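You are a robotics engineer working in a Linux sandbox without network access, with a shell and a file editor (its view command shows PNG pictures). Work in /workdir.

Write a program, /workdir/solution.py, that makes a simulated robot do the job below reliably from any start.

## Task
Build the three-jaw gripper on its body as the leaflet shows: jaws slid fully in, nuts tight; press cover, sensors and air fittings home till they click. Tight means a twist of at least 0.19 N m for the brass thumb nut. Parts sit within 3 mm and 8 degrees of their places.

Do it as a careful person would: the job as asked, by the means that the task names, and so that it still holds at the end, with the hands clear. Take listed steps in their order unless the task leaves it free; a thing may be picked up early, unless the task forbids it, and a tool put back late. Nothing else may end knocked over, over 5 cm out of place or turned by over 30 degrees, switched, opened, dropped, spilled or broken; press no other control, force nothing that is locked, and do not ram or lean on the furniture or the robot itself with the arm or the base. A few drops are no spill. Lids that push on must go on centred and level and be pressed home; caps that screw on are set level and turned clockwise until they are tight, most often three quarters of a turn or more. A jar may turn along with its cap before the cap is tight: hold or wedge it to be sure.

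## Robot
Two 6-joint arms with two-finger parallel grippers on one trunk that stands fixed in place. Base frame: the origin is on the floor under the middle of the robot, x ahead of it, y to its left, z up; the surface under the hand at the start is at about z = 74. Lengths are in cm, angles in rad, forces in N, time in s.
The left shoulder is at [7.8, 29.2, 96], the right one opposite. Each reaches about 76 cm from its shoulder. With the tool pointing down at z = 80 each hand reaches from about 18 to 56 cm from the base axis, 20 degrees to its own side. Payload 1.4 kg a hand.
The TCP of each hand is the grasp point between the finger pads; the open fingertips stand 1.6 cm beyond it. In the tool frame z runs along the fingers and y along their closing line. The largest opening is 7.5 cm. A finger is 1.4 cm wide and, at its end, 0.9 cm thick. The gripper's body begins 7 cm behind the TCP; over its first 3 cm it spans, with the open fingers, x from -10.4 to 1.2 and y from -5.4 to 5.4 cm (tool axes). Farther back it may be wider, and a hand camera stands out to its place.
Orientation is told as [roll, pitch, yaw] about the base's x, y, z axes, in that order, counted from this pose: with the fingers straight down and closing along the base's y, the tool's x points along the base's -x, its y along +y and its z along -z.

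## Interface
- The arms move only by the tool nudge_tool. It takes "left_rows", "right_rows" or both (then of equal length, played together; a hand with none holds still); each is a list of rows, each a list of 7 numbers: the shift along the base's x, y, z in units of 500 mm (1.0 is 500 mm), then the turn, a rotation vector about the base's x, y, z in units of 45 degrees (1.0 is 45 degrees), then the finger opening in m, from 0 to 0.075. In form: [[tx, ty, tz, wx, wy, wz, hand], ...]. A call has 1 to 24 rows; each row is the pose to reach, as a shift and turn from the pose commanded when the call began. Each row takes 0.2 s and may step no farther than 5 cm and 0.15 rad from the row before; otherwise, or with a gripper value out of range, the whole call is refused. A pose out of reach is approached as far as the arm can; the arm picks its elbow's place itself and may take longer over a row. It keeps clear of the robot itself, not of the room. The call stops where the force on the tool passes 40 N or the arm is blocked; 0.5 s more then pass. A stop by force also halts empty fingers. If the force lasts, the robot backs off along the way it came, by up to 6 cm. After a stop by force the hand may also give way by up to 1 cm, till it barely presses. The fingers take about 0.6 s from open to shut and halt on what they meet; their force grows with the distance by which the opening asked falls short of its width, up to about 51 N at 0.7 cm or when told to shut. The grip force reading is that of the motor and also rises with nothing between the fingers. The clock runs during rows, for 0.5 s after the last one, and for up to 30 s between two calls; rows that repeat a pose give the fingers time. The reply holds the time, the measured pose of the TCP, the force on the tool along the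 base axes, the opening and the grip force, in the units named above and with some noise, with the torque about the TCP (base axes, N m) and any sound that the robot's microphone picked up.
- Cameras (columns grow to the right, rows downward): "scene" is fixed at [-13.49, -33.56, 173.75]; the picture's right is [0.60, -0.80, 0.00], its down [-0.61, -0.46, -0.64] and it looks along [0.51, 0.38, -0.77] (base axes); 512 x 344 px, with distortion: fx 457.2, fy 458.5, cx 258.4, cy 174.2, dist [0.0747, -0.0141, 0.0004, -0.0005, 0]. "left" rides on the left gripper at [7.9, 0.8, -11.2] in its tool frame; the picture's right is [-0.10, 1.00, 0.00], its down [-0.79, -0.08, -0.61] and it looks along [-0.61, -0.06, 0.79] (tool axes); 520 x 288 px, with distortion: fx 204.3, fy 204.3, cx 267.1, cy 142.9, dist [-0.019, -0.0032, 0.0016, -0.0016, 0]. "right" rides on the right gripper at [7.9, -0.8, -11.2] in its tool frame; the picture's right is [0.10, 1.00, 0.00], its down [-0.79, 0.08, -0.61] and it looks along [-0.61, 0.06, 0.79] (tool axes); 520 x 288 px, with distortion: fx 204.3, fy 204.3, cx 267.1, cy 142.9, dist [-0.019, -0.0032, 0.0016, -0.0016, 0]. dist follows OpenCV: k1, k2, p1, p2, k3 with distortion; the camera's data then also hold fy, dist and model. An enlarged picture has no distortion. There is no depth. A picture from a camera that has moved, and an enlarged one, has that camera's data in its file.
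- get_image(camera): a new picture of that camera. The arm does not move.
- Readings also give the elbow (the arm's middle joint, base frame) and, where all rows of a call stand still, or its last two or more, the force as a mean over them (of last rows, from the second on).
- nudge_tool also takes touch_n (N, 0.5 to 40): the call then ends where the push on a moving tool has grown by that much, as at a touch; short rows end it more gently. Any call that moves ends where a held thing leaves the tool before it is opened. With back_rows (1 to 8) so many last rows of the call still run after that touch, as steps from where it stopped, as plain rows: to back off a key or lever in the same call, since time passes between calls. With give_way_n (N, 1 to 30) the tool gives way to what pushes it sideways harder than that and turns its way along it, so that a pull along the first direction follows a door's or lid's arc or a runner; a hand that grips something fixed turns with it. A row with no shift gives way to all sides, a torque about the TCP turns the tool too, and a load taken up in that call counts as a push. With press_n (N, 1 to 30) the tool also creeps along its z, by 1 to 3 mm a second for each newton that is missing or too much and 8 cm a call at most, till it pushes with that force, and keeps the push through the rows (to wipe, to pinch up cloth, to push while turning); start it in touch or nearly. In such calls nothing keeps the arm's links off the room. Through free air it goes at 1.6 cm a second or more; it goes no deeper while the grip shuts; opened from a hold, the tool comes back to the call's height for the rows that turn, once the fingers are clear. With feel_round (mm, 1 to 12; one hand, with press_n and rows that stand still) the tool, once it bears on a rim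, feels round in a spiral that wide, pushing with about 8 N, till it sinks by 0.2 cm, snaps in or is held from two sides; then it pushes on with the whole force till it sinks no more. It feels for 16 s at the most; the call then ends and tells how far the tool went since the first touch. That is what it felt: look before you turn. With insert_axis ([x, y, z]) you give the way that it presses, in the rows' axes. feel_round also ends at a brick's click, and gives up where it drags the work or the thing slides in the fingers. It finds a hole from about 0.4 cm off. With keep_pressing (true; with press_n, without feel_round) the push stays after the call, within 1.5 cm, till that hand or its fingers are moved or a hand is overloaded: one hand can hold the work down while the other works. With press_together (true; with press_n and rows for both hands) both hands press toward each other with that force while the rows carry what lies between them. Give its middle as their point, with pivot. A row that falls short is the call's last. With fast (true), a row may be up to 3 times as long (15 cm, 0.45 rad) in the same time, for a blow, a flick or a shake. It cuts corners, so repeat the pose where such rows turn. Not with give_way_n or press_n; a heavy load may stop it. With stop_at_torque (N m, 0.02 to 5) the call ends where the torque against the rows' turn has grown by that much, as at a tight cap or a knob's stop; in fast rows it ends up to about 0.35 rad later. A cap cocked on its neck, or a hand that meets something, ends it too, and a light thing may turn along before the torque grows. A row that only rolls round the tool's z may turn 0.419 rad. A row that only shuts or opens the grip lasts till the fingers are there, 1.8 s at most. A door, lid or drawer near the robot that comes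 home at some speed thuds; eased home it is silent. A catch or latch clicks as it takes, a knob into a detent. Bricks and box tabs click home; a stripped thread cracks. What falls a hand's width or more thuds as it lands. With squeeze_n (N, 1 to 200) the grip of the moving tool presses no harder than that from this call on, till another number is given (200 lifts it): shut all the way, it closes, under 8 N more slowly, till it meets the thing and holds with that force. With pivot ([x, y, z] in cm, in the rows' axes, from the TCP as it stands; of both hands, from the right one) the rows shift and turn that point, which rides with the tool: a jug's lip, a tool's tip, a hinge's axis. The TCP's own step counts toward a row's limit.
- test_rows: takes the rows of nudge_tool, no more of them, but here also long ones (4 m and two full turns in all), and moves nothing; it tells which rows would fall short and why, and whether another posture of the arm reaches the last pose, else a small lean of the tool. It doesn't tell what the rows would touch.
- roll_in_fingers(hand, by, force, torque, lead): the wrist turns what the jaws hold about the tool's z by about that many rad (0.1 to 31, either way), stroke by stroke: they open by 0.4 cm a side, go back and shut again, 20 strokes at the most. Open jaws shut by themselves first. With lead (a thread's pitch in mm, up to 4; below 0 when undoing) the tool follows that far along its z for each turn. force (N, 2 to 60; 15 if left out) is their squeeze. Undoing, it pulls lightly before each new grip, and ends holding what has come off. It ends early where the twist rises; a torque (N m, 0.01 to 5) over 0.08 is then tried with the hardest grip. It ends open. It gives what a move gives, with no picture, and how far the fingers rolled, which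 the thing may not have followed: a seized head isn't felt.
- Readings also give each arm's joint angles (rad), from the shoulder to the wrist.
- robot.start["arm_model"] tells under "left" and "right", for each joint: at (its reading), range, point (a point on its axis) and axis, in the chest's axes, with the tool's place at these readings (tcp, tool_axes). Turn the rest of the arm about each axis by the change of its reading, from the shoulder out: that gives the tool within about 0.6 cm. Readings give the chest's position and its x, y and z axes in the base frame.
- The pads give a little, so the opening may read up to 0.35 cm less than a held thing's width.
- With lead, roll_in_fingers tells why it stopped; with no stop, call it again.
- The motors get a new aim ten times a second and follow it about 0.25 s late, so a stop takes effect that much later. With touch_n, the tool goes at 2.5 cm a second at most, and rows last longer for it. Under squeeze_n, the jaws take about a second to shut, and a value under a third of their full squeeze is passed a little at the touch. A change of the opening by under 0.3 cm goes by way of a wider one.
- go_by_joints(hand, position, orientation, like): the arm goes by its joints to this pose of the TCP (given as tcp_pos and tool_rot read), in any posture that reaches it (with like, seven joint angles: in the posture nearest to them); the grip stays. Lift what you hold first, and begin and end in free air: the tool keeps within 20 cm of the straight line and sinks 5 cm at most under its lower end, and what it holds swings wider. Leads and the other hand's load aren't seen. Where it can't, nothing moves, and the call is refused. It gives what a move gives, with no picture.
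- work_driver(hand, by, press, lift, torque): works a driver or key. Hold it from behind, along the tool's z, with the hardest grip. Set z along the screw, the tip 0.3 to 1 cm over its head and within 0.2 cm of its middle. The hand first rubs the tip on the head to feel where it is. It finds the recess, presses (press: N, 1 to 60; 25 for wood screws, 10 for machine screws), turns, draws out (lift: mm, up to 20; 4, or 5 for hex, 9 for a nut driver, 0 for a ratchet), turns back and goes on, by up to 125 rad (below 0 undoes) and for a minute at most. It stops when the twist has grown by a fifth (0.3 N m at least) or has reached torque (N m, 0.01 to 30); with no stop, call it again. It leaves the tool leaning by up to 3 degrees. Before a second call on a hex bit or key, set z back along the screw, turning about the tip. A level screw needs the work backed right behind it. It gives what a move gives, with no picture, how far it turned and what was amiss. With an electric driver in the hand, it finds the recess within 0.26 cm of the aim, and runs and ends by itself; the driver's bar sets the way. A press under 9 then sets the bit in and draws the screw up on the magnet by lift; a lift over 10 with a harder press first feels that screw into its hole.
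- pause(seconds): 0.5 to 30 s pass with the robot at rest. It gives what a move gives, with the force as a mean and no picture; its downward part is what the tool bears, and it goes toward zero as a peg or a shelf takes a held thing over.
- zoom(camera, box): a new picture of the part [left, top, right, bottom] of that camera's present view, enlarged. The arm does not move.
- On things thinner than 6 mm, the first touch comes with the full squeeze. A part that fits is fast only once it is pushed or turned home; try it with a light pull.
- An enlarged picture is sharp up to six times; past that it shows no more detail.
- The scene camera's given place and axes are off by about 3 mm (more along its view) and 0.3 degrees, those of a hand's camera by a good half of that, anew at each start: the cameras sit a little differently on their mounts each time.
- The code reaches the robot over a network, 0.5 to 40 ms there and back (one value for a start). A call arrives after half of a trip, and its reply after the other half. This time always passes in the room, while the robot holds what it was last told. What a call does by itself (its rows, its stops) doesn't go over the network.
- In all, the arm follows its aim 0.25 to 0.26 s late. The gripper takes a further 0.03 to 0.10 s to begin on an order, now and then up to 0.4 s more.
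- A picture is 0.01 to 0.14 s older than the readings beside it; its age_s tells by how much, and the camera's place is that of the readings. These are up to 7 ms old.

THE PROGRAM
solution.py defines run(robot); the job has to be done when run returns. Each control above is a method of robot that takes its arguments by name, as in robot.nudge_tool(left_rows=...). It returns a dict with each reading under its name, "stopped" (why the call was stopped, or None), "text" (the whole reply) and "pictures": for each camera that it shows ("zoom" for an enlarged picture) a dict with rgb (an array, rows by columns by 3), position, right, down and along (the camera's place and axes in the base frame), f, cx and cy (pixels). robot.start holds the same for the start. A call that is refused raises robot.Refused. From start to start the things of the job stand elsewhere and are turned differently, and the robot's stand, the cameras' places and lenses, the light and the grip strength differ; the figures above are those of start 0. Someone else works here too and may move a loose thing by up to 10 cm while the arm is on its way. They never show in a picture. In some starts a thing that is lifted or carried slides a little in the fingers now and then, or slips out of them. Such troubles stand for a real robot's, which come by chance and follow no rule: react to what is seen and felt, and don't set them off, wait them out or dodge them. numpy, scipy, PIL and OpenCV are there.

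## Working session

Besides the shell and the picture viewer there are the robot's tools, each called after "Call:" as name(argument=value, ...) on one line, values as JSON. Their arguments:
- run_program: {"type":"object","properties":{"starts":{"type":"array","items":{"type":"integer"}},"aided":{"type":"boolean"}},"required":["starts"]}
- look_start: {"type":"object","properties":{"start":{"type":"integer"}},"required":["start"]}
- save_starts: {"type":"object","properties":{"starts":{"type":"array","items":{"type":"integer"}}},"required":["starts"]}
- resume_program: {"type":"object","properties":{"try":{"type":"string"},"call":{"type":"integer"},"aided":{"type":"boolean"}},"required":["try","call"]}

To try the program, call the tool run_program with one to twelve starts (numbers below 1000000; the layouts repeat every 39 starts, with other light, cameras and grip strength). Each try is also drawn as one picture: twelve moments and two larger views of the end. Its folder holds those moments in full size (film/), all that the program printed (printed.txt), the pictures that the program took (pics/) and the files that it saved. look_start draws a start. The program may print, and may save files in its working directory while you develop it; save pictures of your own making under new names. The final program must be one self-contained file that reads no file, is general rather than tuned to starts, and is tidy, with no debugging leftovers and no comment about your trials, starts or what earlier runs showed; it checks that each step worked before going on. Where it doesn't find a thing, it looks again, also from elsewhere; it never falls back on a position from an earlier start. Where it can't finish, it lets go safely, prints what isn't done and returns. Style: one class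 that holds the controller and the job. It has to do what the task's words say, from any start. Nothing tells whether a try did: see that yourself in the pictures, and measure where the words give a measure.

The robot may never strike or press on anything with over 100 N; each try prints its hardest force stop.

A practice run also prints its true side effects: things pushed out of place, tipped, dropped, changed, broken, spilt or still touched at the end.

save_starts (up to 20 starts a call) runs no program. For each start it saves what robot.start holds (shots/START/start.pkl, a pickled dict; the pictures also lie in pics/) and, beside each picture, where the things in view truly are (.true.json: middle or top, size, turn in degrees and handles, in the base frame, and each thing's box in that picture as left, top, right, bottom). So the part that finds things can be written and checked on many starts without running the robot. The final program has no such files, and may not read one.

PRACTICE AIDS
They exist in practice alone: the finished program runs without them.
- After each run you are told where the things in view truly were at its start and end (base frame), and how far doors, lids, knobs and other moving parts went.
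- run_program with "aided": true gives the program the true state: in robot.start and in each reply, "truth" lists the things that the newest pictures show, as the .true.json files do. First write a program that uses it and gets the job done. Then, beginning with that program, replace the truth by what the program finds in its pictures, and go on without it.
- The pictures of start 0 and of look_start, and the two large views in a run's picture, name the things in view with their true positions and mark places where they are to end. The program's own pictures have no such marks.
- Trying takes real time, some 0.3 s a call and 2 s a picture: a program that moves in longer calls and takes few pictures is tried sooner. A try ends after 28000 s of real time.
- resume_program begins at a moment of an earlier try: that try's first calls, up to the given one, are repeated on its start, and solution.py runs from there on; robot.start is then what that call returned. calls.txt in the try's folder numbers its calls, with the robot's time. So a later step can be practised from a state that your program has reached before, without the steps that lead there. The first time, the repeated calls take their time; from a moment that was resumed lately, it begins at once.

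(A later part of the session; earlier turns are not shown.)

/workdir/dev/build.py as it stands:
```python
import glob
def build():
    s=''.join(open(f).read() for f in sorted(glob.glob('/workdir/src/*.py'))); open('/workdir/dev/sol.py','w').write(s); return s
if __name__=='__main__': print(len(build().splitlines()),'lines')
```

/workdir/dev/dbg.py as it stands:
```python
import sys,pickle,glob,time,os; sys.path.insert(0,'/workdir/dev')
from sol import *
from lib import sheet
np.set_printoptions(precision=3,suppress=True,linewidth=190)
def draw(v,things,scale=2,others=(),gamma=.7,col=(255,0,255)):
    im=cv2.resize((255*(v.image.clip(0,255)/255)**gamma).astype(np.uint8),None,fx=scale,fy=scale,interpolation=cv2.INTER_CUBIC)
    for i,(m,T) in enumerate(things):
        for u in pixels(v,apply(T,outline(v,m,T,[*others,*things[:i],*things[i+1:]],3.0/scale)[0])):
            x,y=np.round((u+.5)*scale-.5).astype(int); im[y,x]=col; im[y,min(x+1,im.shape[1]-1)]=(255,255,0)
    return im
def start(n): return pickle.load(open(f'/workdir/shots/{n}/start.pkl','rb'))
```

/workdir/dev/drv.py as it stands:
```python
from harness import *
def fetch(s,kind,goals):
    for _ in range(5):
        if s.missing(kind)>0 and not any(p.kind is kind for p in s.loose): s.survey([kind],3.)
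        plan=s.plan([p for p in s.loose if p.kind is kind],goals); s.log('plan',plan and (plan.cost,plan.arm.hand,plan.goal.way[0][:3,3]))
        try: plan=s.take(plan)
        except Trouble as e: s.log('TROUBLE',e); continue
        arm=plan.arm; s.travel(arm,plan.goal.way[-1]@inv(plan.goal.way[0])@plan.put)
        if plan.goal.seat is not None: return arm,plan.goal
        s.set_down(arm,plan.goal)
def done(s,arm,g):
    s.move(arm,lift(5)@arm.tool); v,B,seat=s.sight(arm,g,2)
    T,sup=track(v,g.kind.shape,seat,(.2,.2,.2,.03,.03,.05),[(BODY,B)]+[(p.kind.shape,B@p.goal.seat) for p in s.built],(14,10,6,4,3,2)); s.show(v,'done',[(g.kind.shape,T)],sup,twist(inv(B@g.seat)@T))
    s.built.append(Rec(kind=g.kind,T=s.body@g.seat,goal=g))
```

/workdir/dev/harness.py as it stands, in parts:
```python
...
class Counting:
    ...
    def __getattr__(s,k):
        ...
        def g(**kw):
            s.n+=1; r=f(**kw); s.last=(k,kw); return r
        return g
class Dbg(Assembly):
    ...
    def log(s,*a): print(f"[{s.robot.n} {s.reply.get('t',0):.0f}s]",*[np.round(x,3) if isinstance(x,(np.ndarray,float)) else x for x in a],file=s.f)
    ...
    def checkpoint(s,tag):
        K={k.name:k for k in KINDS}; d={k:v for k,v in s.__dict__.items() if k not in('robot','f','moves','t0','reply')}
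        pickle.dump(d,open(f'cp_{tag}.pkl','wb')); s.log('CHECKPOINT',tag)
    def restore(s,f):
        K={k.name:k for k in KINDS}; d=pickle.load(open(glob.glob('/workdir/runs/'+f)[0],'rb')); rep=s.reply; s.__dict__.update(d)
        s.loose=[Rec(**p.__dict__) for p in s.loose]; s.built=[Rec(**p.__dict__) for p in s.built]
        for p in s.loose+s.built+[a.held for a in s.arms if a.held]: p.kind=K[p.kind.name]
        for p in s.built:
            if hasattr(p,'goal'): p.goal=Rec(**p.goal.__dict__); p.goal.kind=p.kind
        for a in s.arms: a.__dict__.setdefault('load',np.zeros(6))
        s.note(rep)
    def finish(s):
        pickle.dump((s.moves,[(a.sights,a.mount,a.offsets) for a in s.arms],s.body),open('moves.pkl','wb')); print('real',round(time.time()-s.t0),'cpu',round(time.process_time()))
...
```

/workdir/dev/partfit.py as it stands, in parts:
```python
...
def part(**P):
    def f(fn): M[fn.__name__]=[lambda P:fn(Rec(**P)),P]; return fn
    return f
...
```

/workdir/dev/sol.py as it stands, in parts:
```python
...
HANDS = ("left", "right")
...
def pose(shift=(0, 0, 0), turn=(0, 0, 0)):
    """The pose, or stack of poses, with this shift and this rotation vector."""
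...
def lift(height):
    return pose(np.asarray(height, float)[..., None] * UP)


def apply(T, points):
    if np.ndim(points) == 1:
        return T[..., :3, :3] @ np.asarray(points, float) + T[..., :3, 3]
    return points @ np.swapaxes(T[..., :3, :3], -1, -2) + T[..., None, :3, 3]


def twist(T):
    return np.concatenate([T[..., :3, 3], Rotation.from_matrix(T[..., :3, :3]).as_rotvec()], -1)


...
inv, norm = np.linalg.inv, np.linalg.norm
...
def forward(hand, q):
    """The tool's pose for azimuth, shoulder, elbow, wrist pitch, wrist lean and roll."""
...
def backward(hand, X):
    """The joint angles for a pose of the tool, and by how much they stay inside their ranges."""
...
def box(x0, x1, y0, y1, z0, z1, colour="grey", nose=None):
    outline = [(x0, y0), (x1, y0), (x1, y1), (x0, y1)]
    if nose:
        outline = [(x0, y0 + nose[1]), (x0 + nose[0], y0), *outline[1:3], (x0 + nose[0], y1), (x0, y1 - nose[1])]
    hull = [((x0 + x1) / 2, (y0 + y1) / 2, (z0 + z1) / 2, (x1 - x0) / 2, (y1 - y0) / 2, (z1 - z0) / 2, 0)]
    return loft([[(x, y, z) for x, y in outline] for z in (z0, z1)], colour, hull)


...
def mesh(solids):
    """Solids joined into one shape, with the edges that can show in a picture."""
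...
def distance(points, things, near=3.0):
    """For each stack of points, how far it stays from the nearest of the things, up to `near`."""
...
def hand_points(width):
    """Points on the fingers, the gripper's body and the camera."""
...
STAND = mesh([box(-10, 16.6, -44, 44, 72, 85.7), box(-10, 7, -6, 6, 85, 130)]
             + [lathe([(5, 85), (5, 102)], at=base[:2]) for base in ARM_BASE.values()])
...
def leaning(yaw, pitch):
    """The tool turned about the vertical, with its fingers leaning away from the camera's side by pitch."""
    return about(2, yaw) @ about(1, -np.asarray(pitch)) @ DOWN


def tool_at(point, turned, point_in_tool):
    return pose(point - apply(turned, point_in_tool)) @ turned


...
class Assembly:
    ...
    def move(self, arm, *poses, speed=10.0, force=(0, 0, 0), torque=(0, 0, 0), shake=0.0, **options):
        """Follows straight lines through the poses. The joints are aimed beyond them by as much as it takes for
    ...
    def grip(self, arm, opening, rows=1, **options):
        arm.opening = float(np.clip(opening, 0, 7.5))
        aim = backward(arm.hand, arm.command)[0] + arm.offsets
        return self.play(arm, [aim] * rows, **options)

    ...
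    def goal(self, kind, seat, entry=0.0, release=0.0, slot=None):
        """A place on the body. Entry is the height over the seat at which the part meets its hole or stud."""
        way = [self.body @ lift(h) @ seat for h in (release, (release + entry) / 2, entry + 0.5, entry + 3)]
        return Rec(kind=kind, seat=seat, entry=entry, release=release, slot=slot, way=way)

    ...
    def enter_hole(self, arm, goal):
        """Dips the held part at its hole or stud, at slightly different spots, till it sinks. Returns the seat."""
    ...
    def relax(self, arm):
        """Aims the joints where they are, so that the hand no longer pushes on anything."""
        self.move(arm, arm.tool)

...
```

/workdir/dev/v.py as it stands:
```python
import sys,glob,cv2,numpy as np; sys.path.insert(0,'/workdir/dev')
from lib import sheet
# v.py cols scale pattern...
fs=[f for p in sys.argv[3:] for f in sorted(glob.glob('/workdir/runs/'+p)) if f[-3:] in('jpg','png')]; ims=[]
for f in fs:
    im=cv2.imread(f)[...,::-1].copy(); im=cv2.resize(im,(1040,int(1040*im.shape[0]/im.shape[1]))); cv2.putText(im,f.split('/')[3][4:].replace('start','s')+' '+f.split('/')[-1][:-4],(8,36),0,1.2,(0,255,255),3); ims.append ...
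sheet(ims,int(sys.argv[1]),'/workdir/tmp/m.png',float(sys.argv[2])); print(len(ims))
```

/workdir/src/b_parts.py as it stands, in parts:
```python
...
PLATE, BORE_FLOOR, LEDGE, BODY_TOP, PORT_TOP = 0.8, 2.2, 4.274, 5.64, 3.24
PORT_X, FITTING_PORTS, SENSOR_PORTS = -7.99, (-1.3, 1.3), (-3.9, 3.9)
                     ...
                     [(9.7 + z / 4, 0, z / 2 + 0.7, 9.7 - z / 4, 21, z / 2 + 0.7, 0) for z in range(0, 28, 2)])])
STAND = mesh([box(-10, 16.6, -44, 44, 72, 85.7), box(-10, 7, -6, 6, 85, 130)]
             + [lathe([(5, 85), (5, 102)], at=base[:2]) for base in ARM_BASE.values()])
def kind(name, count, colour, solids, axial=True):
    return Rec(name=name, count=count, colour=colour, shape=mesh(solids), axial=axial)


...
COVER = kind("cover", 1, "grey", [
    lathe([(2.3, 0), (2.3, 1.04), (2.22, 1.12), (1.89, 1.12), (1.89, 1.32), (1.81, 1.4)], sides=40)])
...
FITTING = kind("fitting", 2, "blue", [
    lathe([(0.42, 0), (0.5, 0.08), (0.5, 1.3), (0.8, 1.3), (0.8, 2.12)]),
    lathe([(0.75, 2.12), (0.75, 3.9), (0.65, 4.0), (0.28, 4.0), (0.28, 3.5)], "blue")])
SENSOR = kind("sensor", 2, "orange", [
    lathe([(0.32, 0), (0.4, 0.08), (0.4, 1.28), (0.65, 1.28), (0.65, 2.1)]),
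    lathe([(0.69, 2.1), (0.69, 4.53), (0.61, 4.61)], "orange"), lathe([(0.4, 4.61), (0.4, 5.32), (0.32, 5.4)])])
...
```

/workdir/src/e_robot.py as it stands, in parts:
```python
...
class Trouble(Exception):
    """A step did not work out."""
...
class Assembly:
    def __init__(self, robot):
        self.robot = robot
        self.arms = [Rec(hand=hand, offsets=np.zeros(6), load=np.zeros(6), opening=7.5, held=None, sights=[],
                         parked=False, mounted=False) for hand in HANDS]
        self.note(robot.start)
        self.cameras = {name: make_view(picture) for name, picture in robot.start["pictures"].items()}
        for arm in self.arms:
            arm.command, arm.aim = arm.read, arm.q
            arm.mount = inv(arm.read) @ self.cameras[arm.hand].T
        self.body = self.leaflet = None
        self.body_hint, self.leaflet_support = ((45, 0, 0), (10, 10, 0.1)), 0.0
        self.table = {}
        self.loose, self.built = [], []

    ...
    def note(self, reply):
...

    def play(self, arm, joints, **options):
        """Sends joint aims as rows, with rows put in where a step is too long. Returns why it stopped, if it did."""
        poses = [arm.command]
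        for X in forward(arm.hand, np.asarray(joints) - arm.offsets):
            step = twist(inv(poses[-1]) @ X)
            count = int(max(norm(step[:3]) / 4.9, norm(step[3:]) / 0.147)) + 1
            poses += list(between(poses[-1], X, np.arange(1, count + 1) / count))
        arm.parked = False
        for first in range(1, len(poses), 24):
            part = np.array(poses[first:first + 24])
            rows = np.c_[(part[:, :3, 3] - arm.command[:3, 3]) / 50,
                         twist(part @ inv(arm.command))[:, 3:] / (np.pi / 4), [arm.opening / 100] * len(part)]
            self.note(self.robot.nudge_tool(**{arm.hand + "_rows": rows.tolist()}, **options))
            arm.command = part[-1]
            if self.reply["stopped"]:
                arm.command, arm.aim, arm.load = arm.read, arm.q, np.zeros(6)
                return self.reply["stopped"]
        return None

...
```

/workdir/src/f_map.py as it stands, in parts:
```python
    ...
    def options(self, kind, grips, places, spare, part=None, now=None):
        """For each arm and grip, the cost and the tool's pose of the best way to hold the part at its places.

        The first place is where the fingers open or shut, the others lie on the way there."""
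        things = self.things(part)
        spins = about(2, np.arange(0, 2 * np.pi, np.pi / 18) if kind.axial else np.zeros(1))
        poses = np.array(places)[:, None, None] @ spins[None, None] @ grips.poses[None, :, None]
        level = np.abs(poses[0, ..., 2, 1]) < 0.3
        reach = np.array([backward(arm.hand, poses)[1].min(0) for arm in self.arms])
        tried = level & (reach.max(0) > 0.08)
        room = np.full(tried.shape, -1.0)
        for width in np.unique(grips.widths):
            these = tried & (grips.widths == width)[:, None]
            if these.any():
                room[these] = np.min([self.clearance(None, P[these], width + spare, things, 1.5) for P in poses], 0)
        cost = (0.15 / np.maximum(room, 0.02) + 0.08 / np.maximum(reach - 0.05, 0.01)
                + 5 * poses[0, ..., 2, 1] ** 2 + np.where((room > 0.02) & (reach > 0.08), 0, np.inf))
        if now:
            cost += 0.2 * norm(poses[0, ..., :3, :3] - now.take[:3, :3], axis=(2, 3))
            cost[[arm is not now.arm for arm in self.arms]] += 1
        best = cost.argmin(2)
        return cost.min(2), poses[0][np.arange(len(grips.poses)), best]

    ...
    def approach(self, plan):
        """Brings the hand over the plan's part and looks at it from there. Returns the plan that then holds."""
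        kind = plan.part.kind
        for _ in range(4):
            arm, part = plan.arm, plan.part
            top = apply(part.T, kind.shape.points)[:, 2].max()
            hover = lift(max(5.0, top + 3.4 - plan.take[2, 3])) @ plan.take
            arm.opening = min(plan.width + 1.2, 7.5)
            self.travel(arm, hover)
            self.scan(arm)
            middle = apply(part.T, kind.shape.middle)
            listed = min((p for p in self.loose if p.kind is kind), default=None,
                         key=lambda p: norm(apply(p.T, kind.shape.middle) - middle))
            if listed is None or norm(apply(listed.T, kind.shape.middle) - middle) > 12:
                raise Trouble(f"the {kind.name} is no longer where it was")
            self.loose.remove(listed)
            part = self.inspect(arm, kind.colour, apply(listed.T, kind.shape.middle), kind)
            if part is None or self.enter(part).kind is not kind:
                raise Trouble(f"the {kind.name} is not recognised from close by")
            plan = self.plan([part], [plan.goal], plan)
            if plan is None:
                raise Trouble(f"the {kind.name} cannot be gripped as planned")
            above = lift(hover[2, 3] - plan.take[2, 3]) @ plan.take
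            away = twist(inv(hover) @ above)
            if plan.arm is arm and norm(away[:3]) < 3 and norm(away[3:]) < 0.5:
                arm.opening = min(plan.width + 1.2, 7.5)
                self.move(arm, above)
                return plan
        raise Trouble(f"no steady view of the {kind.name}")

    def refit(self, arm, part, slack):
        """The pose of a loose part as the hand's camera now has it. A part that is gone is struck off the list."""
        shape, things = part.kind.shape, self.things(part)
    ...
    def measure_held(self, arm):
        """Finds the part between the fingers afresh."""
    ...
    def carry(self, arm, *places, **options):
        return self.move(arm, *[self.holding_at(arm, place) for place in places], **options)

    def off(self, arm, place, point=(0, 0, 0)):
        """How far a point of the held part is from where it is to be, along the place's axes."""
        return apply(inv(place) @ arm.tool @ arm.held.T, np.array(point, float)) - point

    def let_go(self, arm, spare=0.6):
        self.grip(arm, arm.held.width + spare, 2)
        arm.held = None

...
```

Call:
resume_program(try="021_start12", call=251)

```text
start 12: the program ran to its end; ended at 362 s after 12 calls; force stops 0; side effects: none; picture: runs/024_start12/film.png
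truly, at the start (base frame, cm): red buffer ring middle [35.5, 21.6, 74.6], turned 115.0 degrees; steel piston middle [38.9, 12.9, 75.7], turned 12.0 degrees; dark steel jaw middle [26.2, 7.2, 76.9], turned -152.0 degrees; blue stepped block middle [48.8, 32.1, 75.1], turned 33.0 degrees; green grip sleeve middle [42.3, -34.7, 75.1], turned 52.0 degrees; dark steel jaw middle [35.0, 47.5, 76.9], turned -175.0 degrees; blue stepped block middle [53.6, 12.6, 75.1], turned -51.0 degrees; green grip sleeve middle [63.9, -35.9, 75.1], turned 7.0 degrees; dark steel jaw middle [55.4, -0.7, 76.9], turned 147.0 degrees; blue stepped block middle [33.1, 34.1, 75.1], turned -12.0 degrees; green grip sleeve middle [54.5, -11.6, 75.1], turned -166.0 degrees; black round cover middle [23.5, -5.1, 74.7], turned 3.0 degrees; brass thumb nut middle [29.7, -36.6, 74.7], turned 12.0 degrees; brass thumb nut middle [38.0, -14.5, 74.7], turned 146.0 degrees; brass thumb nut middle [23.5, -24.8, 74.7], turned -152.0 degrees; orange sensor middle [42.4, -15.0, 76.7], turned -63.0 degrees
truly, at the end (base frame, cm): steel piston middle [44.0, 0.0, 79.1], turned 81.0 degrees; dark steel jaw middle [42.4, -2.9, 81.1], turned -120.0 degrees; blue stepped block middle [48.8, 32.1, 75.1], turned 33.0 degrees; green grip sleeve middle [42.3, -34.7, 75.1], turned 52.0 degrees; dark steel jaw middle [42.3, 2.8, 81.1], turned 120.0 degrees; blue stepped block middle [53.6, 12.6, 75.1], turned -51.0 degrees; green grip sleeve middle [63.9, -35.9, 75.1], turned 7.0 degrees; dark steel jaw middle [50.8, 0.7, 81.1], turned 34.0 degrees; blue stepped block middle [33.1, 34.1, 75.1], turned -12.0 degrees; green grip sleeve middle [54.5, -11.6, 75.1], turned -166.0 degrees; black round cover middle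 [23.5, -5.1, 74.7], turned 3.0 degrees; brass thumb nut middle [29.7, -36.6, 74.7], turned 12.0 degrees; brass thumb nut middle [23.5, -24.8, 74.7], turned -152.0 degrees; orange sensor middle [42.4, -15.0, 76.7], turned -63.0 degrees; orange sensor middle [56.7, -25.8, 76.7], turned 136.0 degrees; blue air fitting middle [42.7, -26.1, 76.0], turned -22.0 degrees
[[ 0.658  0.645 -0.389 22.831]
 [ 0.559 -0.764 -0.322 -5.036]
 [-0.505 -0.005 -0.863 75.888]
 [ 0.     0.     0.     1.   ]] [[ 0.652  0.646 -0.398 23.133]
 [ 0.558 -0.763 -0.326 -5.233]
 [-0.514 -0.009 -0.858 81.267]
 [ 0.     0.     0.     1.   ]] [[ 0.663  0.642 -0.384 23.29 ]
 [ 0.536 -0.766 -0.356 -6.28 ]
 [-0.523  0.03  -0.852 81.58 ]
 [ 0.     0.     0.     1.   ]]
{'stopped': None, 'text': 'every row is in reach', 'every row is in reach': '', 'pictures': {}}
t: 360.9
left_tcp_pos: [23.29, -6.16, 77.47]
left_tool_rot: [0.039, -0.55, -2.461]
left_ft_force: [0.5, 2.3, 7.8]
left_ft_torque: [0.12, -0.01, 0.0]
left_width: 1.57
left_finger_force: 0.1
left_joint angles: [1.004, 0.651, 0.0, 1.831, 0.545, 1.03, -1.415]
left_elbow: [15.88, 14.66, 116.82]
right_tcp_pos: [26.9, -56.14, 98.66]
right_tool_rot: [0.029, -0.23, -1.017]
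right_ft_force: [1.7, -0.9, 0.8]
right_ft_torque: [0.01, -0.01, 0.05]
right_width: 1.54
right_finger_force: 0.2
right_joint angles: [-0.913, 0.19, 0.0, 1.574, 1.143, 1.566, 0.101]
right_elbow: [10.51, -35.25, 121.91]
left joints allow a turn about the tool's z of: [0.0, -3.665]
chest position: [-0.01, -0.0, 96.0]
chest axes: [[1.0, 0.0, 0.0], [0.0, 1.0, -0.0001], [0.0, 0.0001, 1.0]]
0 every row is in reach
1 every row is in reach
2 every row is in reach
3 every row is in reach
4 every row is in reach
6 every row is in reach
real 13 cpu 2
```

```bash
cd /workdir && python3 dev/v.py 2 0.6 '024_start12/v/*'
```

```text
2
```

View /workdir/tmp/m.png

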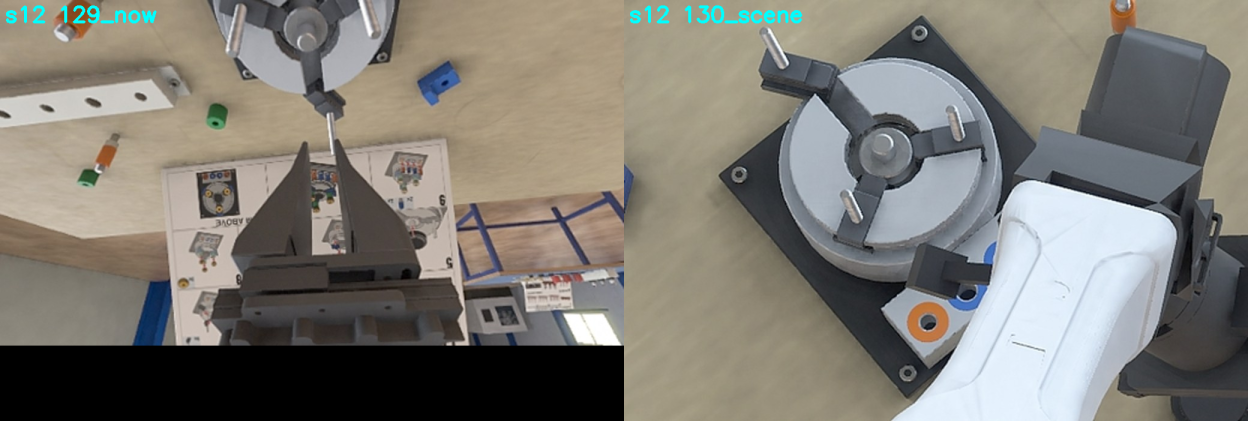

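```bash
cd /workdir && python3 - <<'E'
import sys; sys.path.insert(0,'dev')
from dbg import *
for r in ('023','024'):
    mv=pickle.load(open(f'runs/{r}_start12/moves.pkl','rb'))[0]
    for h,q0,J,q,F,Tq,st in mv[:8]: print(r,h,forward(h,J[-1])[:3,3],forward(h,q)[:3,3],J[-1]-q,F,Tq)
E
python3 dev/v.py 2 0.6 '023_start12/v/131*' '023_start12/v/132*' '023_start12/film/11*' '024_start12/film/11*'; ls pics shots/12/pics
```

```text
023 left [22.408 -4.907 80.255] [23.123 -5.172 81.2  ] [-0.013  0.006  0.033 -0.033  0.002 -0.003] [ 0.5 -0.4  2.8] [0.16 0.05 0.06]
023 left [23.065 -4.762 81.275] [23.175 -4.894 81.107] [-0.001 -0.025  0.034 -0.032  0.003  0.008] [ 4.4 -6.3 -1.5] [ 0.11 -0.04 -0.04]
023 left [22.728 -4.403 76.892] [23.11  -4.836 79.658] [-0.006  0.052  0.045 -0.09   0.008  0.004] [ 1.2 -1.6  2.8] [ 0.1   0.07 -0.03]
023 left [23.05  -4.636 76.056] [23.118 -4.796 79.628] [-0.003  0.074  0.047 -0.128  0.008  0.   ] [-0.3 -1.4  1.9] [ 0.07  0.06 -0.01]
023 left [23.05  -4.636 76.056] [23.109 -4.796 79.628] [-0.003  0.074  0.047 -0.127  0.008  0.   ] [-0.4  0.   2.2] [ 0.05  0.   -0.02]
023 left [23.05  -4.636 76.056] [23.108 -4.786 79.62 ] [-0.003  0.073  0.048 -0.129  0.008 -0.001] [-0.4  0.8  2.2] [ 0.02 -0.01  0.01]
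023 left [23.079 -4.711 77.838] [23.128 -4.796 79.609] [-0.002  0.035  0.026 -0.063  0.004  0.001] [-0.1 -0.4  2.7] [0.09 0.   0.01]
023 left [33.025 13.941 91.636] [32.911 13.975 92.937] [-0.007  0.025  0.018 -0.03   0.017  0.013] [-2.1  1.1 -0.5] [-0.02 -0.02 -0.06]
024 left [22.408 -4.907 80.255] [23.133 -5.233 81.267] [-0.014  0.007  0.034 -0.032  0.006  0.001] [ 3.5 -2.2  1.6] [0.13 0.   0.02]
024 left [22.601 -4.674 75.246] [23.116 -5.091 77.161] [-0.01   0.039  0.025 -0.05   0.011  0.006] [0.5 2.3 7.8] [ 0.12 -0.01  0.  ]
024 left [23.004 -5.309 81.554] [23.184 -5.254 81.461] [-0.009 -0.013  0.016 -0.018  0.011  0.006] [ 0.2 -0.7 -2.4] [-0.08 -0.02 -0.03]
4
pics:

shots/12/pics:
000_left.json
000_left.png
000_left.true.json
000_right.json
000_right.png
000_right.true.json
000_scene.json
000_scene.png
000_scene.true.json
```

View /workdir/tmp/m.png

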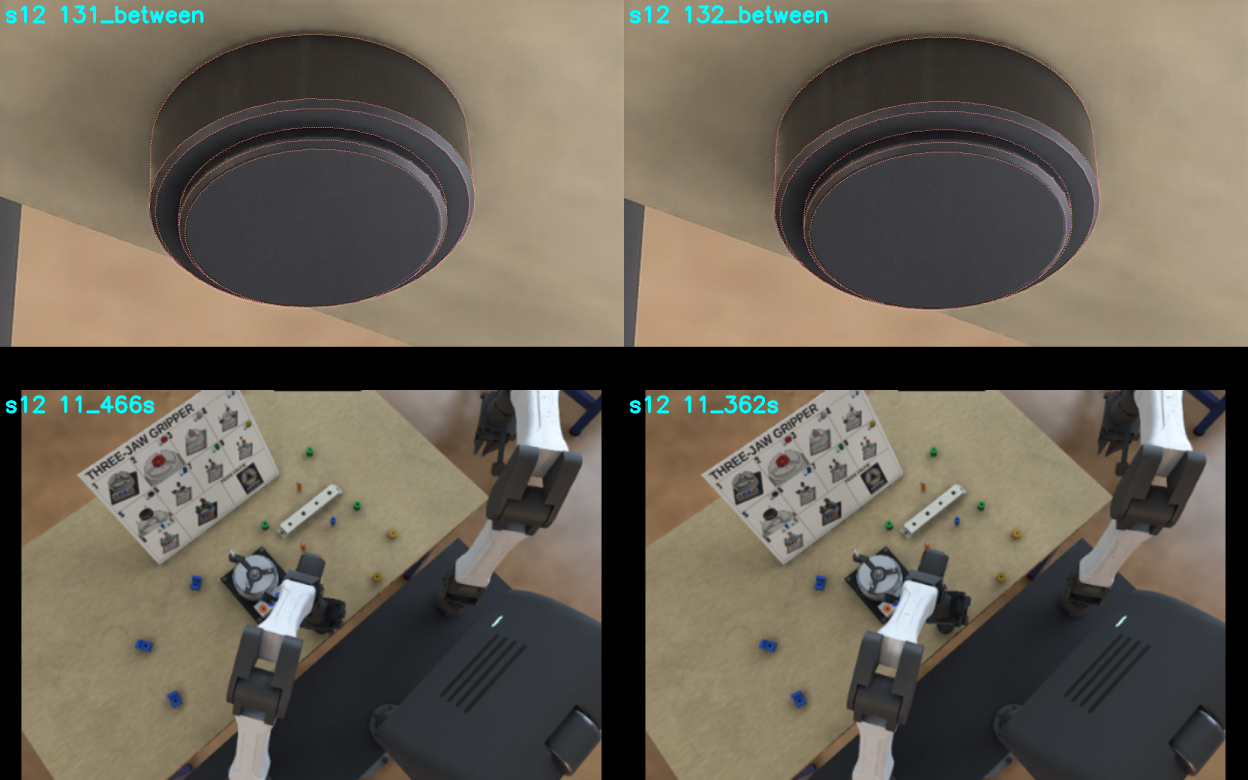

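```bash
cd /workdir && cat > solution.py <<'E'
import sys; sys.path.insert(0,'/workdir/dev')
from drv import *
def rows_to(arm,X,w):
    return np.r_[(X[:3,3]-arm.command[:3,3])/50,twist(X@inv(arm.command))[3:]/(np.pi/4),w/100].tolist()
def run(robot):
    s=Dbg(robot); s.restore('021_start12/cp_c.pkl')
    try:
        arm=s.arms[0]; rng=np.random.default_rng(0); out=[]
        plan=s.plan([p for p in s.loose if p.kind is COVER],[s.goal(COVER,lift(BODY_TOP),1.16)])
        s.move(arm,lift(6)@arm.tool)
        X=forward('left',backward('left',plan.take)[0]-arm.offsets)
        for w in (1.5,5.8):
            r=robot.test_rows(left_rows=[rows_to(arm,lift(h)@X,w) for h in (14,5,4,3,2,1,0)]); print(w,r['text'])
        s.grip(arm,5.8,2)
        r=robot.test_rows(left_rows=[rows_to(arm,lift(h)@X,5.8) for h in (14,5,4,3,2,1,0)]); print('open',r['text'])
        while len(out)<250:
            X=tool_at(np.array([rng.uniform(19,30),rng.uniform(-12,50),75.2]),leaning(rng.uniform(-3.2,3.2),rng.uniform(-.8,.75)),PAD)
            c=distance(apply(X[None],hand_points(5.8)),[(STAND,np.eye(4))],12)[0]
            if min(backward('left',lift(h)@X)[1] for h in (0,6,12))<.1 or not 0<c<8: continue
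            qs=np.linspace(arm.q,backward('left',lift(12)@X)[0],8)[1:]
            r=robot.test_rows(left_rows=[rows_to(arm,P,5.8) for P in [*forward('left',qs),lift(6)@X,X]]); out.append((X,c,r['text']))
        pickle.dump(out,open('tr.pkl','wb'))
    except Exception: traceback.print_exc(file=sys.stdout)
    s.finish()
E
```

```text
(no output)
```

Call:
resume_program(try="021_start12", call=251)

```text
start 12: the program ran to its end; ended at 364 s after 255 calls; force stops 0; side effects: none; picture: runs/025_start12/film.png
truly, at the start (base frame, cm): red buffer ring middle [35.5, 21.6, 74.6], turned 115.0 degrees; steel piston middle [38.9, 12.9, 75.7], turned 12.0 degrees; dark steel jaw middle [26.2, 7.2, 76.9], turned -152.0 degrees; blue stepped block middle [48.8, 32.1, 75.1], turned 33.0 degrees; green grip sleeve middle [42.3, -34.7, 75.1], turned 52.0 degrees; dark steel jaw middle [35.0, 47.5, 76.9], turned -175.0 degrees; blue stepped block middle [53.6, 12.6, 75.1], turned -51.0 degrees; green grip sleeve middle [63.9, -35.9, 75.1], turned 7.0 degrees; dark steel jaw middle [55.4, -0.7, 76.9], turned 147.0 degrees; blue stepped block middle [33.1, 34.1, 75.1], turned -12.0 degrees; green grip sleeve middle [54.5, -11.6, 75.1], turned -166.0 degrees; black round cover middle [23.5, -5.1, 74.7], turned 3.0 degrees; brass thumb nut middle [29.7, -36.6, 74.7], turned 12.0 degrees; brass thumb nut middle [38.0, -14.5, 74.7], turned 146.0 degrees; brass thumb nut middle [23.5, -24.8, 74.7], turned -152.0 degrees; orange sensor middle [42.4, -15.0, 76.7], turned -63.0 degrees
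truly, at the end (base frame, cm): steel piston middle [44.0, 0.0, 79.1], turned 81.0 degrees; dark steel jaw middle [42.4, -2.9, 81.1], turned -120.0 degrees; blue stepped block middle [48.8, 32.1, 75.1], turned 33.0 degrees; green grip sleeve middle [42.3, -34.7, 75.1], turned 52.0 degrees; dark steel jaw middle [42.3, 2.8, 81.1], turned 120.0 degrees; blue stepped block middle [53.6, 12.6, 75.1], turned -51.0 degrees; green grip sleeve middle [63.9, -35.9, 75.1], turned 7.0 degrees; dark steel jaw middle [50.8, 0.7, 81.1], turned 34.0 degrees; blue stepped block middle [33.1, 34.1, 75.1], turned -12.0 degrees; green grip sleeve middle [54.5, -11.6, 75.1], turned -166.0 degrees; black round cover middle [23.5, -5.1, 74.7], turned 3.0 degrees; brass thumb nut middle [29.7, -36.6, 74.7], turned 12.0 degrees; brass thumb nut middle [38.0, -14.5, 74.7], turned 146.0 degrees; brass thumb nut middle [23.5, -24.8, 74.7], turned -152.0 degrees; orange sensor middle [42.4, -15.0, 76.7], turned -63.0 degrees; orange sensor middle [56.7, -25.8, 76.7], turned 136.0 degrees
1.5 every row is in reach
5.8 every row is in reach
open left hand would fall short: row 5, 6, 7 (row 5: the arm would meet the robot's body; short by 0.7 cm and 0.0 rad; no clear posture reaches the last pose from here; it does with the tool turned by [0.175, 0.14, -0.14] rad about the base axes)
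real 68 cpu 4
```

```bash
cd /workdir && python3 - <<'E'
import sys,re; sys.path.insert(0,'dev')
from dbg import *
out=pickle.load(open('runs/025_start12/tr.pkl','rb'))
bad=np.array(['9' in re.findall(r'row ([\d, ]+) \(',t+' row 0 (')[0] for X,c,t in out]); c=np.array([o[1] for o in out])
for lo in range(8): m=(c>=lo)&(c<lo+1); print(lo,m.sum(),bad[m].sum())
for (X,cc,t),b in zip(out,bad):
    if b and cc>2.5: print(round(cc,1),X[:3,3],X[:3,0],X[:3,2],t[27:140])
print(set(re.sub(r'[\d.,\-]+','',t)[:90] for _,_,t in out))
Xs=np.array([o[0] for o in out])
from scipy.optimize import differential_evolution
def model(p):
    pts=np.array([[x,y,z] for x in np.linspace(p[0],p[1],6) for y in np.linspace(-p[2],p[2],6) for z in (-7,-10,-14)])
    pts=np.vstack([pts,hand_points(5.8)])
    return distance(apply(Xs,pts),[(mesh([box(-10,p[3],-p[5],p[5],72,p[4])]),np.eye(4))],12)
for p in ([-10.4,1.4,5.6,16.6,85.7,44],[-10.4,1.4,7.5,16.6,85.7,44],[-10.4,1.4,8.5,16.6,85.7,44],[-11.4,1.4,8.5,16.6,85.7,44],[-10.4,1.4,7.5,16.6,85.7,48],[-10.4,1.4,7.5,17.6,84.7,48]):
    d=model(p); print(p,np.sort(d[bad])[-6:],np.sort(d[~bad])[:12:2])
E
```

```text
0 0 0
1 53 0
2 54 0
3 43 0
4 26 0
5 30 0
6 29 0
7 15 0
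{'every row is in reach'}
[-10.4, 1.4, 5.6, 16.6, 85.7, 44] [] [1 1 1 1 1 1]
[-10.4, 1.4, 7.5, 16.6, 85.7, 44] [] [0 0 0 0 0 0]
[-10.4, 1.4, 8.5, 16.6, 85.7, 44] [] [-1 -1 -1 -1 -1 -1]
[-11.4, 1.4, 8.5, 16.6, 85.7, 44] [] [-1 -1 -1 -1 -1 -1]
[-10.4, 1.4, 7.5, 16.6, 85.7, 48] [] [-2 -1  0  0  0  0]
[-10.4, 1.4, 7.5, 17.6, 84.7, 48] [] [-2 -2 -1 -1 -1 -1]
```

```bash
cd /workdir && python3 - <<'E'
import sys,re; sys.path.insert(0,'dev')
from dbg import *
out=pickle.load(open('runs/025_start12/tr.pkl','rb'))
Xs=np.array([o[0] for o in out])
cp=pickle.load(open('runs/021_start12/cp_c.pkl','rb')); off=cp['arms'][0].offsets
X=np.array([[ 0.658,0.645,-0.389,22.831],[0.559,-0.764,-0.322,-5.036],[-0.505,-0.005,-0.863,75.888],[0,0,0,1]])
X=forward('left',backward('left',X)[0]-off); print(X,backward('left',X))
for h in (0,2.7,3.7):
    P=lift(h)@X; print(h,distance(apply(P[None],hand_points(5.8)),[(STAND,np.eye(4))],12.))
    for p in ((-10.4,-5.4,-7),(-10.4,-5.4,-10),(-10.4,-8.5,-8),(-10.4,5.4,-7),(0,-8,-8)): print('   ',p,apply(P,np.array(p,float)))
c=distance(apply(Xs,hand_points(5.8)),[(STAND,np.eye(4))],12.)
for k in np.argsort(c)[:14]:
    pts=apply(Xs[k],hand_points(5.8)); d=distance(pts[:,None],[(STAND,np.eye(4))],12.); print(round(c[k],2),Xs[k][:3,3],pts[d.argmin()],hand_points(5.8)[d.argmin()])
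E
python3 - <<'E'
import cv2
im=cv2.imread('/workdir/runs/023_start12/film/11_466s.png'); im2=cv2.imread('/workdir/runs/023_start12/film/03_242s.png')
import numpy as np
f=lambda im:cv2.resize((255*(im[120:400,200:560]/255.)**.6).astype('uint8'),None,fx=1.8,fy=1.8,interpolation=cv2.INTER_CUBIC)
cv2.imwrite('/workdir/tmp/m.png',np.hstack([f(im),f(im2)]))
E
```

```text
[[ 0.669  0.641 -0.376 23.   ]
 [ 0.537 -0.767 -0.352 -6.117]
 [-0.514  0.034 -0.857 76.192]
 [ 0.     0.     0.     1.   ]] (array([-1.014,  0.677,  1.61 , -2.403, -0.529, -1.408]), np.float64(0.6002265205799139))
0 [0.736]
    (-10.4, -5.4, -7) [15.209 -5.102 87.354]
    (-10.4, -5.4, -10) [16.336 -4.046 89.926]
    (-10.4, -8.5, -8) [13.596 -2.374 88.107]
    (-10.4, 5.4, -7) [ 22.135 -13.38   87.717]
    (0, -8, -8) [20.875  2.83  82.783]
2.7 [2.422]
    (-10.4, -5.4, -7) [15.209 -5.102 90.054]
    (-10.4, -5.4, -10) [16.336 -4.046 92.626]
    (-10.4, -8.5, -8) [13.596 -2.374 90.807]
    (-10.4, 5.4, -7) [ 22.135 -13.38   90.417]
    (0, -8, -8) [20.875  2.83  85.483]
3.7 [2.467]
    (-10.4, -5.4, -7) [15.209 -5.102 91.054]
    (-10.4, -5.4, -10) [16.336 -4.046 93.626]
    (-10.4, -8.5, -8) [13.596 -2.374 91.807]
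    (-10.4, 5.4, -7) [ 22.135 -13.38   91.417]
    (0, -8, -8) [20.875  2.83  86.483]
1.01 [ 20.262 -10.631  76.163] [17.608 -8.486 75.113] [0.6  3.17 1.53]
1.04 [22.177 20.855 76.243] [17.635 17.46  83.326] [ 1.4 -5.6 -7. ]
1.04 [25.984  5.895 76.299] [17.554 10.539 86.105] [ 9.551 -3.    -9.413]
1.04 [24.976 25.31  76.239] [17.47  19.687 86.268] [-10.4  -5.6  -7. ]
1.06 [21.138 19.36  76.017] [17.661 19.016 75.282] [ 0.6  -3.17  1.53]
1.07 [19.241 45.517 76.268] [16.223 45.069 74.926] [0.6  2.9  1.53]
1.07 [20.48  19.003 76.292] [11.657 17.908 86.769] [ 9.551 -3.    -9.413]
1.07 [20.206 28.198 76.224] [17.671 25.992 75.018] [ 0.6  -3.17  1.53]
1.08 [25.384 14.28  76.3  ] [17.677  7.565 85.483] [ 9.551  3.    -9.413]
1.08 [25.361 25.851 76.289] [17.678 36.298 84.737] [-10.4   5.6 -10. ]
1.08 [25.091 28.679 76.292] [16.223 28.285 86.781] [ 9.551 -3.    -9.413]
1.08 [21.197 11.609 76.201] [17.683  7.897 82.082] [ 1.671 -5.043 -5.7  ]
1.09 [25.459  0.048 76.214] [17.022  2.759 86.701] [-10.4  -5.6  -7. ]
1.11 [26.633 31.491 76.162] [17.712 18.261 80.952] [ 11.39    3.    -11.782]
```

View /workdir/tmp/m.png

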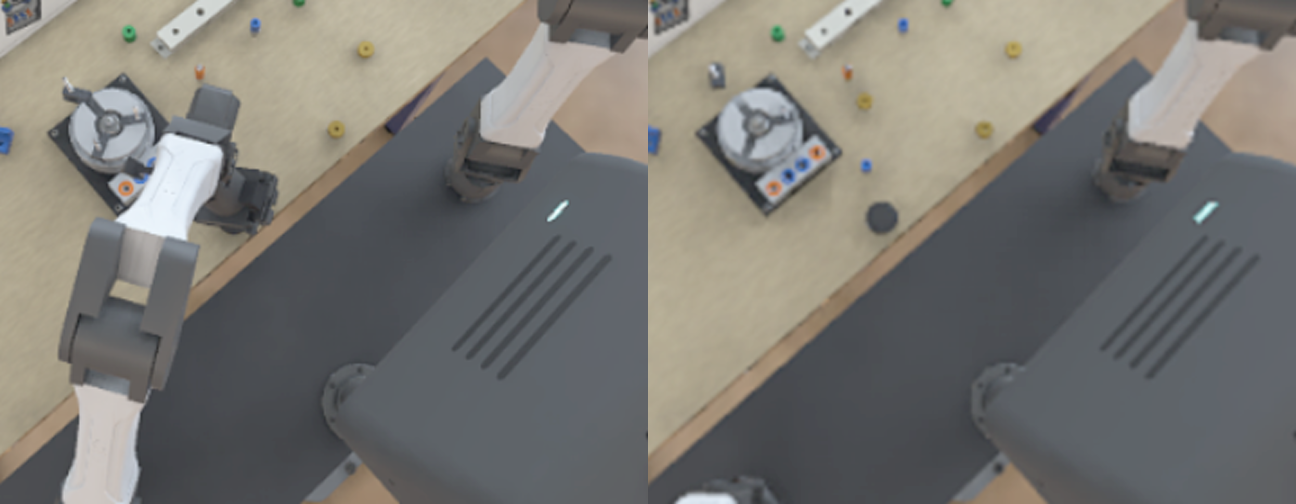

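```bash
cd /workdir && python3 - <<'E'
p='src/b_parts.py'; s=open(p).read()
s=s.replace("box(-10, 7, -6, 6, 85, 130)]","box(-10, 15, -8, 8, 85, 130)]")
open(p,'w').write(s)
p='src/e_robot.py'; s=open(p).read()
s=s.replace("parked=False, mounted=False) for hand in HANDS]","shunned=[], parked=False, mounted=False) for hand in HANDS]")
s=s.replace('''            rows = np.c_[(part[:, :3, 3] - arm.command[:3, 3]) / 50,
                         twist(part @ inv(arm.command))[:, 3:] / (np.pi / 4), [arm.opening / 100] * len(part)]
            self.note(self.robot.nudge_tool(**{arm.hand + "_rows": rows.tolist()}, **options))
''','''            self.note(self.robot.nudge_tool(**self.rows(arm, part), **options))
''')
s=s.replace('''    def play(self, arm, joints, **options):''','''    def rows(self, arm, poses):
        rows = np.c_[(poses[:, :3, 3] - arm.command[:3, 3]) / 50, twist(poses @ inv(arm.command))[:, 3:] / (np.pi / 4),
                     [arm.opening / 100] * len(poses)]
        return {arm.hand + "_rows": rows.tolist()}

    def reaches(self, arm, X):
        """Whether the robot would let the tool go straight to this pose and a little below."""
        poses = forward(arm.hand, backward(arm.hand, lift([0.0, -0.7]) @ X)[0] - arm.offsets)
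        return "robot's body" not in self.robot.test_rows(**self.rows(arm, poses))["text"]

    def play(self, arm, joints, **options):''')
open(p,'w').write(s)
p='src/f_map.py'; s=open(p).read()
s=s.replace('''        if now:
            cost += 0.2''','''        for arm_cost, arm in zip(cost, self.arms):
            for X in arm.shunned:
                apart = norm(poses[0, ..., :3, 3] - X[:3, 3], axis=2) / 6 + norm(poses[0, ..., :3, :3] - X[:3, :3], axis=(2, 3))
                arm_cost += 4 * np.maximum(1 - apart, 0)
        if now:
            cost += 0.2''')
s=s.replace('''                self.move(arm, above)
                return plan
''','''                self.move(arm, above)
                if self.reaches(arm, plan.take):
                    return plan
                arm.shunned.append(plan.take)
                raise Trouble(f"the robot's stand is in the way to the {kind.name}")
''')
open(p,'w').write(s)
p='dev/harness.py'; s=open(p).read()
s=s.replace("a.__dict__.setdefault('load',np.zeros(6))","a.__dict__.setdefault('load',np.zeros(6)); a.__dict__.setdefault('shunned',[])")
s=s.replace("s.n+=1; r=f(**kw)","s.n+=k!='test_rows'; r=f(**kw)")
open(p,'w').write(s)
E
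tail -3 runs/025_start12/calls.txt
cat > solution.py <<'E'
import sys; sys.path.insert(0,'/workdir/dev')
from drv import *
def run(robot):
    s=Dbg(robot); s.restore('021_start12/cp_c.pkl')
    try:
        arm,g=fetch(s,COVER,[s.goal(COVER,lift(BODY_TOP),1.16)])
        seat=s.enter_hole(arm,g)
        for f in (0,3,6,10,15,20,25):
            s.carry(arm,seat@lift(max(0,s.off(arm,seat)[2]-.3)),force=(0,0,-f),speed=2); s.log(f,s.off(arm,seat),arm.force)
        s.measure_held(arm); s.relax(arm); s.let_go(arm); done(s,arm,g); s.checkpoint('d')
        for kind,ys in((FITTING,FITTING_PORTS),(SENSOR,SENSOR_PORTS)):
            arm,g=fetch(s,kind,[s.goal(kind,pose((PORT_X,y,PORT_TOP-1.3)),1.3) for y in ys])
            seat=s.enter_hole(arm,g)
            for f in (0,2,4,6,10,15,20,25):
                s.carry(arm,seat@lift(max(0,s.off(arm,seat)[2]-.3)),force=(0,0,-f),speed=2); s.log(f,s.off(arm,seat),arm.force)
            s.measure_held(arm); s.relax(arm); s.let_go(arm); done(s,arm,g)
    except Exception: traceback.print_exc(file=sys.stdout)
    s.finish()
E
python3 dev/build.py
```

```text
504 363.6 s test_rows
505 363.6 s test_rows
506 363.7 s test_rows
1296 lines
```

Call:
resume_program(try="021_start12", call=251)

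```text
start 12: the program ran to its end; ended at 588 s after 143 calls; force stops 0; side effects: none; picture: runs/026_start12/film.png
truly, at the start (base frame, cm): red buffer ring middle [35.5, 21.6, 74.6], turned 115.0 degrees; steel piston middle [38.9, 12.9, 75.7], turned 12.0 degrees; dark steel jaw middle [26.2, 7.2, 76.9], turned -152.0 degrees; blue stepped block middle [48.8, 32.1, 75.1], turned 33.0 degrees; green grip sleeve middle [42.3, -34.7, 75.1], turned 52.0 degrees; dark steel jaw middle [35.0, 47.5, 76.9], turned -175.0 degrees; blue stepped block middle [53.6, 12.6, 75.1], turned -51.0 degrees; green grip sleeve middle [63.9, -35.9, 75.1], turned 7.0 degrees; dark steel jaw middle [55.4, -0.7, 76.9], turned 147.0 degrees; blue stepped block middle [33.1, 34.1, 75.1], turned -12.0 degrees; green grip sleeve middle [54.5, -11.6, 75.1], turned -166.0 degrees; black round cover middle [23.5, -5.1, 74.7], turned 3.0 degrees; brass thumb nut middle [29.7, -36.6, 74.7], turned 12.0 degrees; brass thumb nut middle [38.0, -14.5, 74.7], turned 146.0 degrees; brass thumb nut middle [23.5, -24.8, 74.7], turned -152.0 degrees; orange sensor middle [42.4, -15.0, 76.7], turned -63.0 degrees
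truly, at the end (base frame, cm): dark steel jaw middle [42.3, -2.9, 81.1], turned -120.0 degrees; blue stepped block middle [48.8, 32.1, 75.1], turned 33.0 degrees; green grip sleeve middle [42.3, -34.7, 75.1], turned 52.0 degrees; dark steel jaw middle [42.3, 2.8, 81.1], turned 120.0 degrees; blue stepped block middle [53.6, 12.6, 75.1], turned -51.0 degrees; green grip sleeve middle [63.9, -35.9, 75.1], turned 7.0 degrees; dark steel jaw middle [50.8, 0.7, 81.1], turned 34.0 degrees; blue stepped block middle [33.1, 34.1, 75.1], turned -12.0 degrees; green grip sleeve middle [54.5, -11.6, 75.1], turned -166.0 degrees; black round cover middle [44.0, 0.0, 80.4], turned 72.0 degrees; brass thumb nut middle [29.7, -36.6, 74.7], turned 12.0 degrees; brass thumb nut middle [38.0, -14.5, 74.7], turned 146.0 degrees; brass thumb nut middle [23.5, -24.8, 74.7], turned -152.0 degrees; orange sensor middle [36.0, -4.0, 78.6], turned -32.0 degrees; orange sensor middle [56.7, -25.8, 76.7], turned 136.0 degrees; blue air fitting middle [36.0, 1.3, 77.9], turned 57.0 degrees
real 305 cpu 67
```

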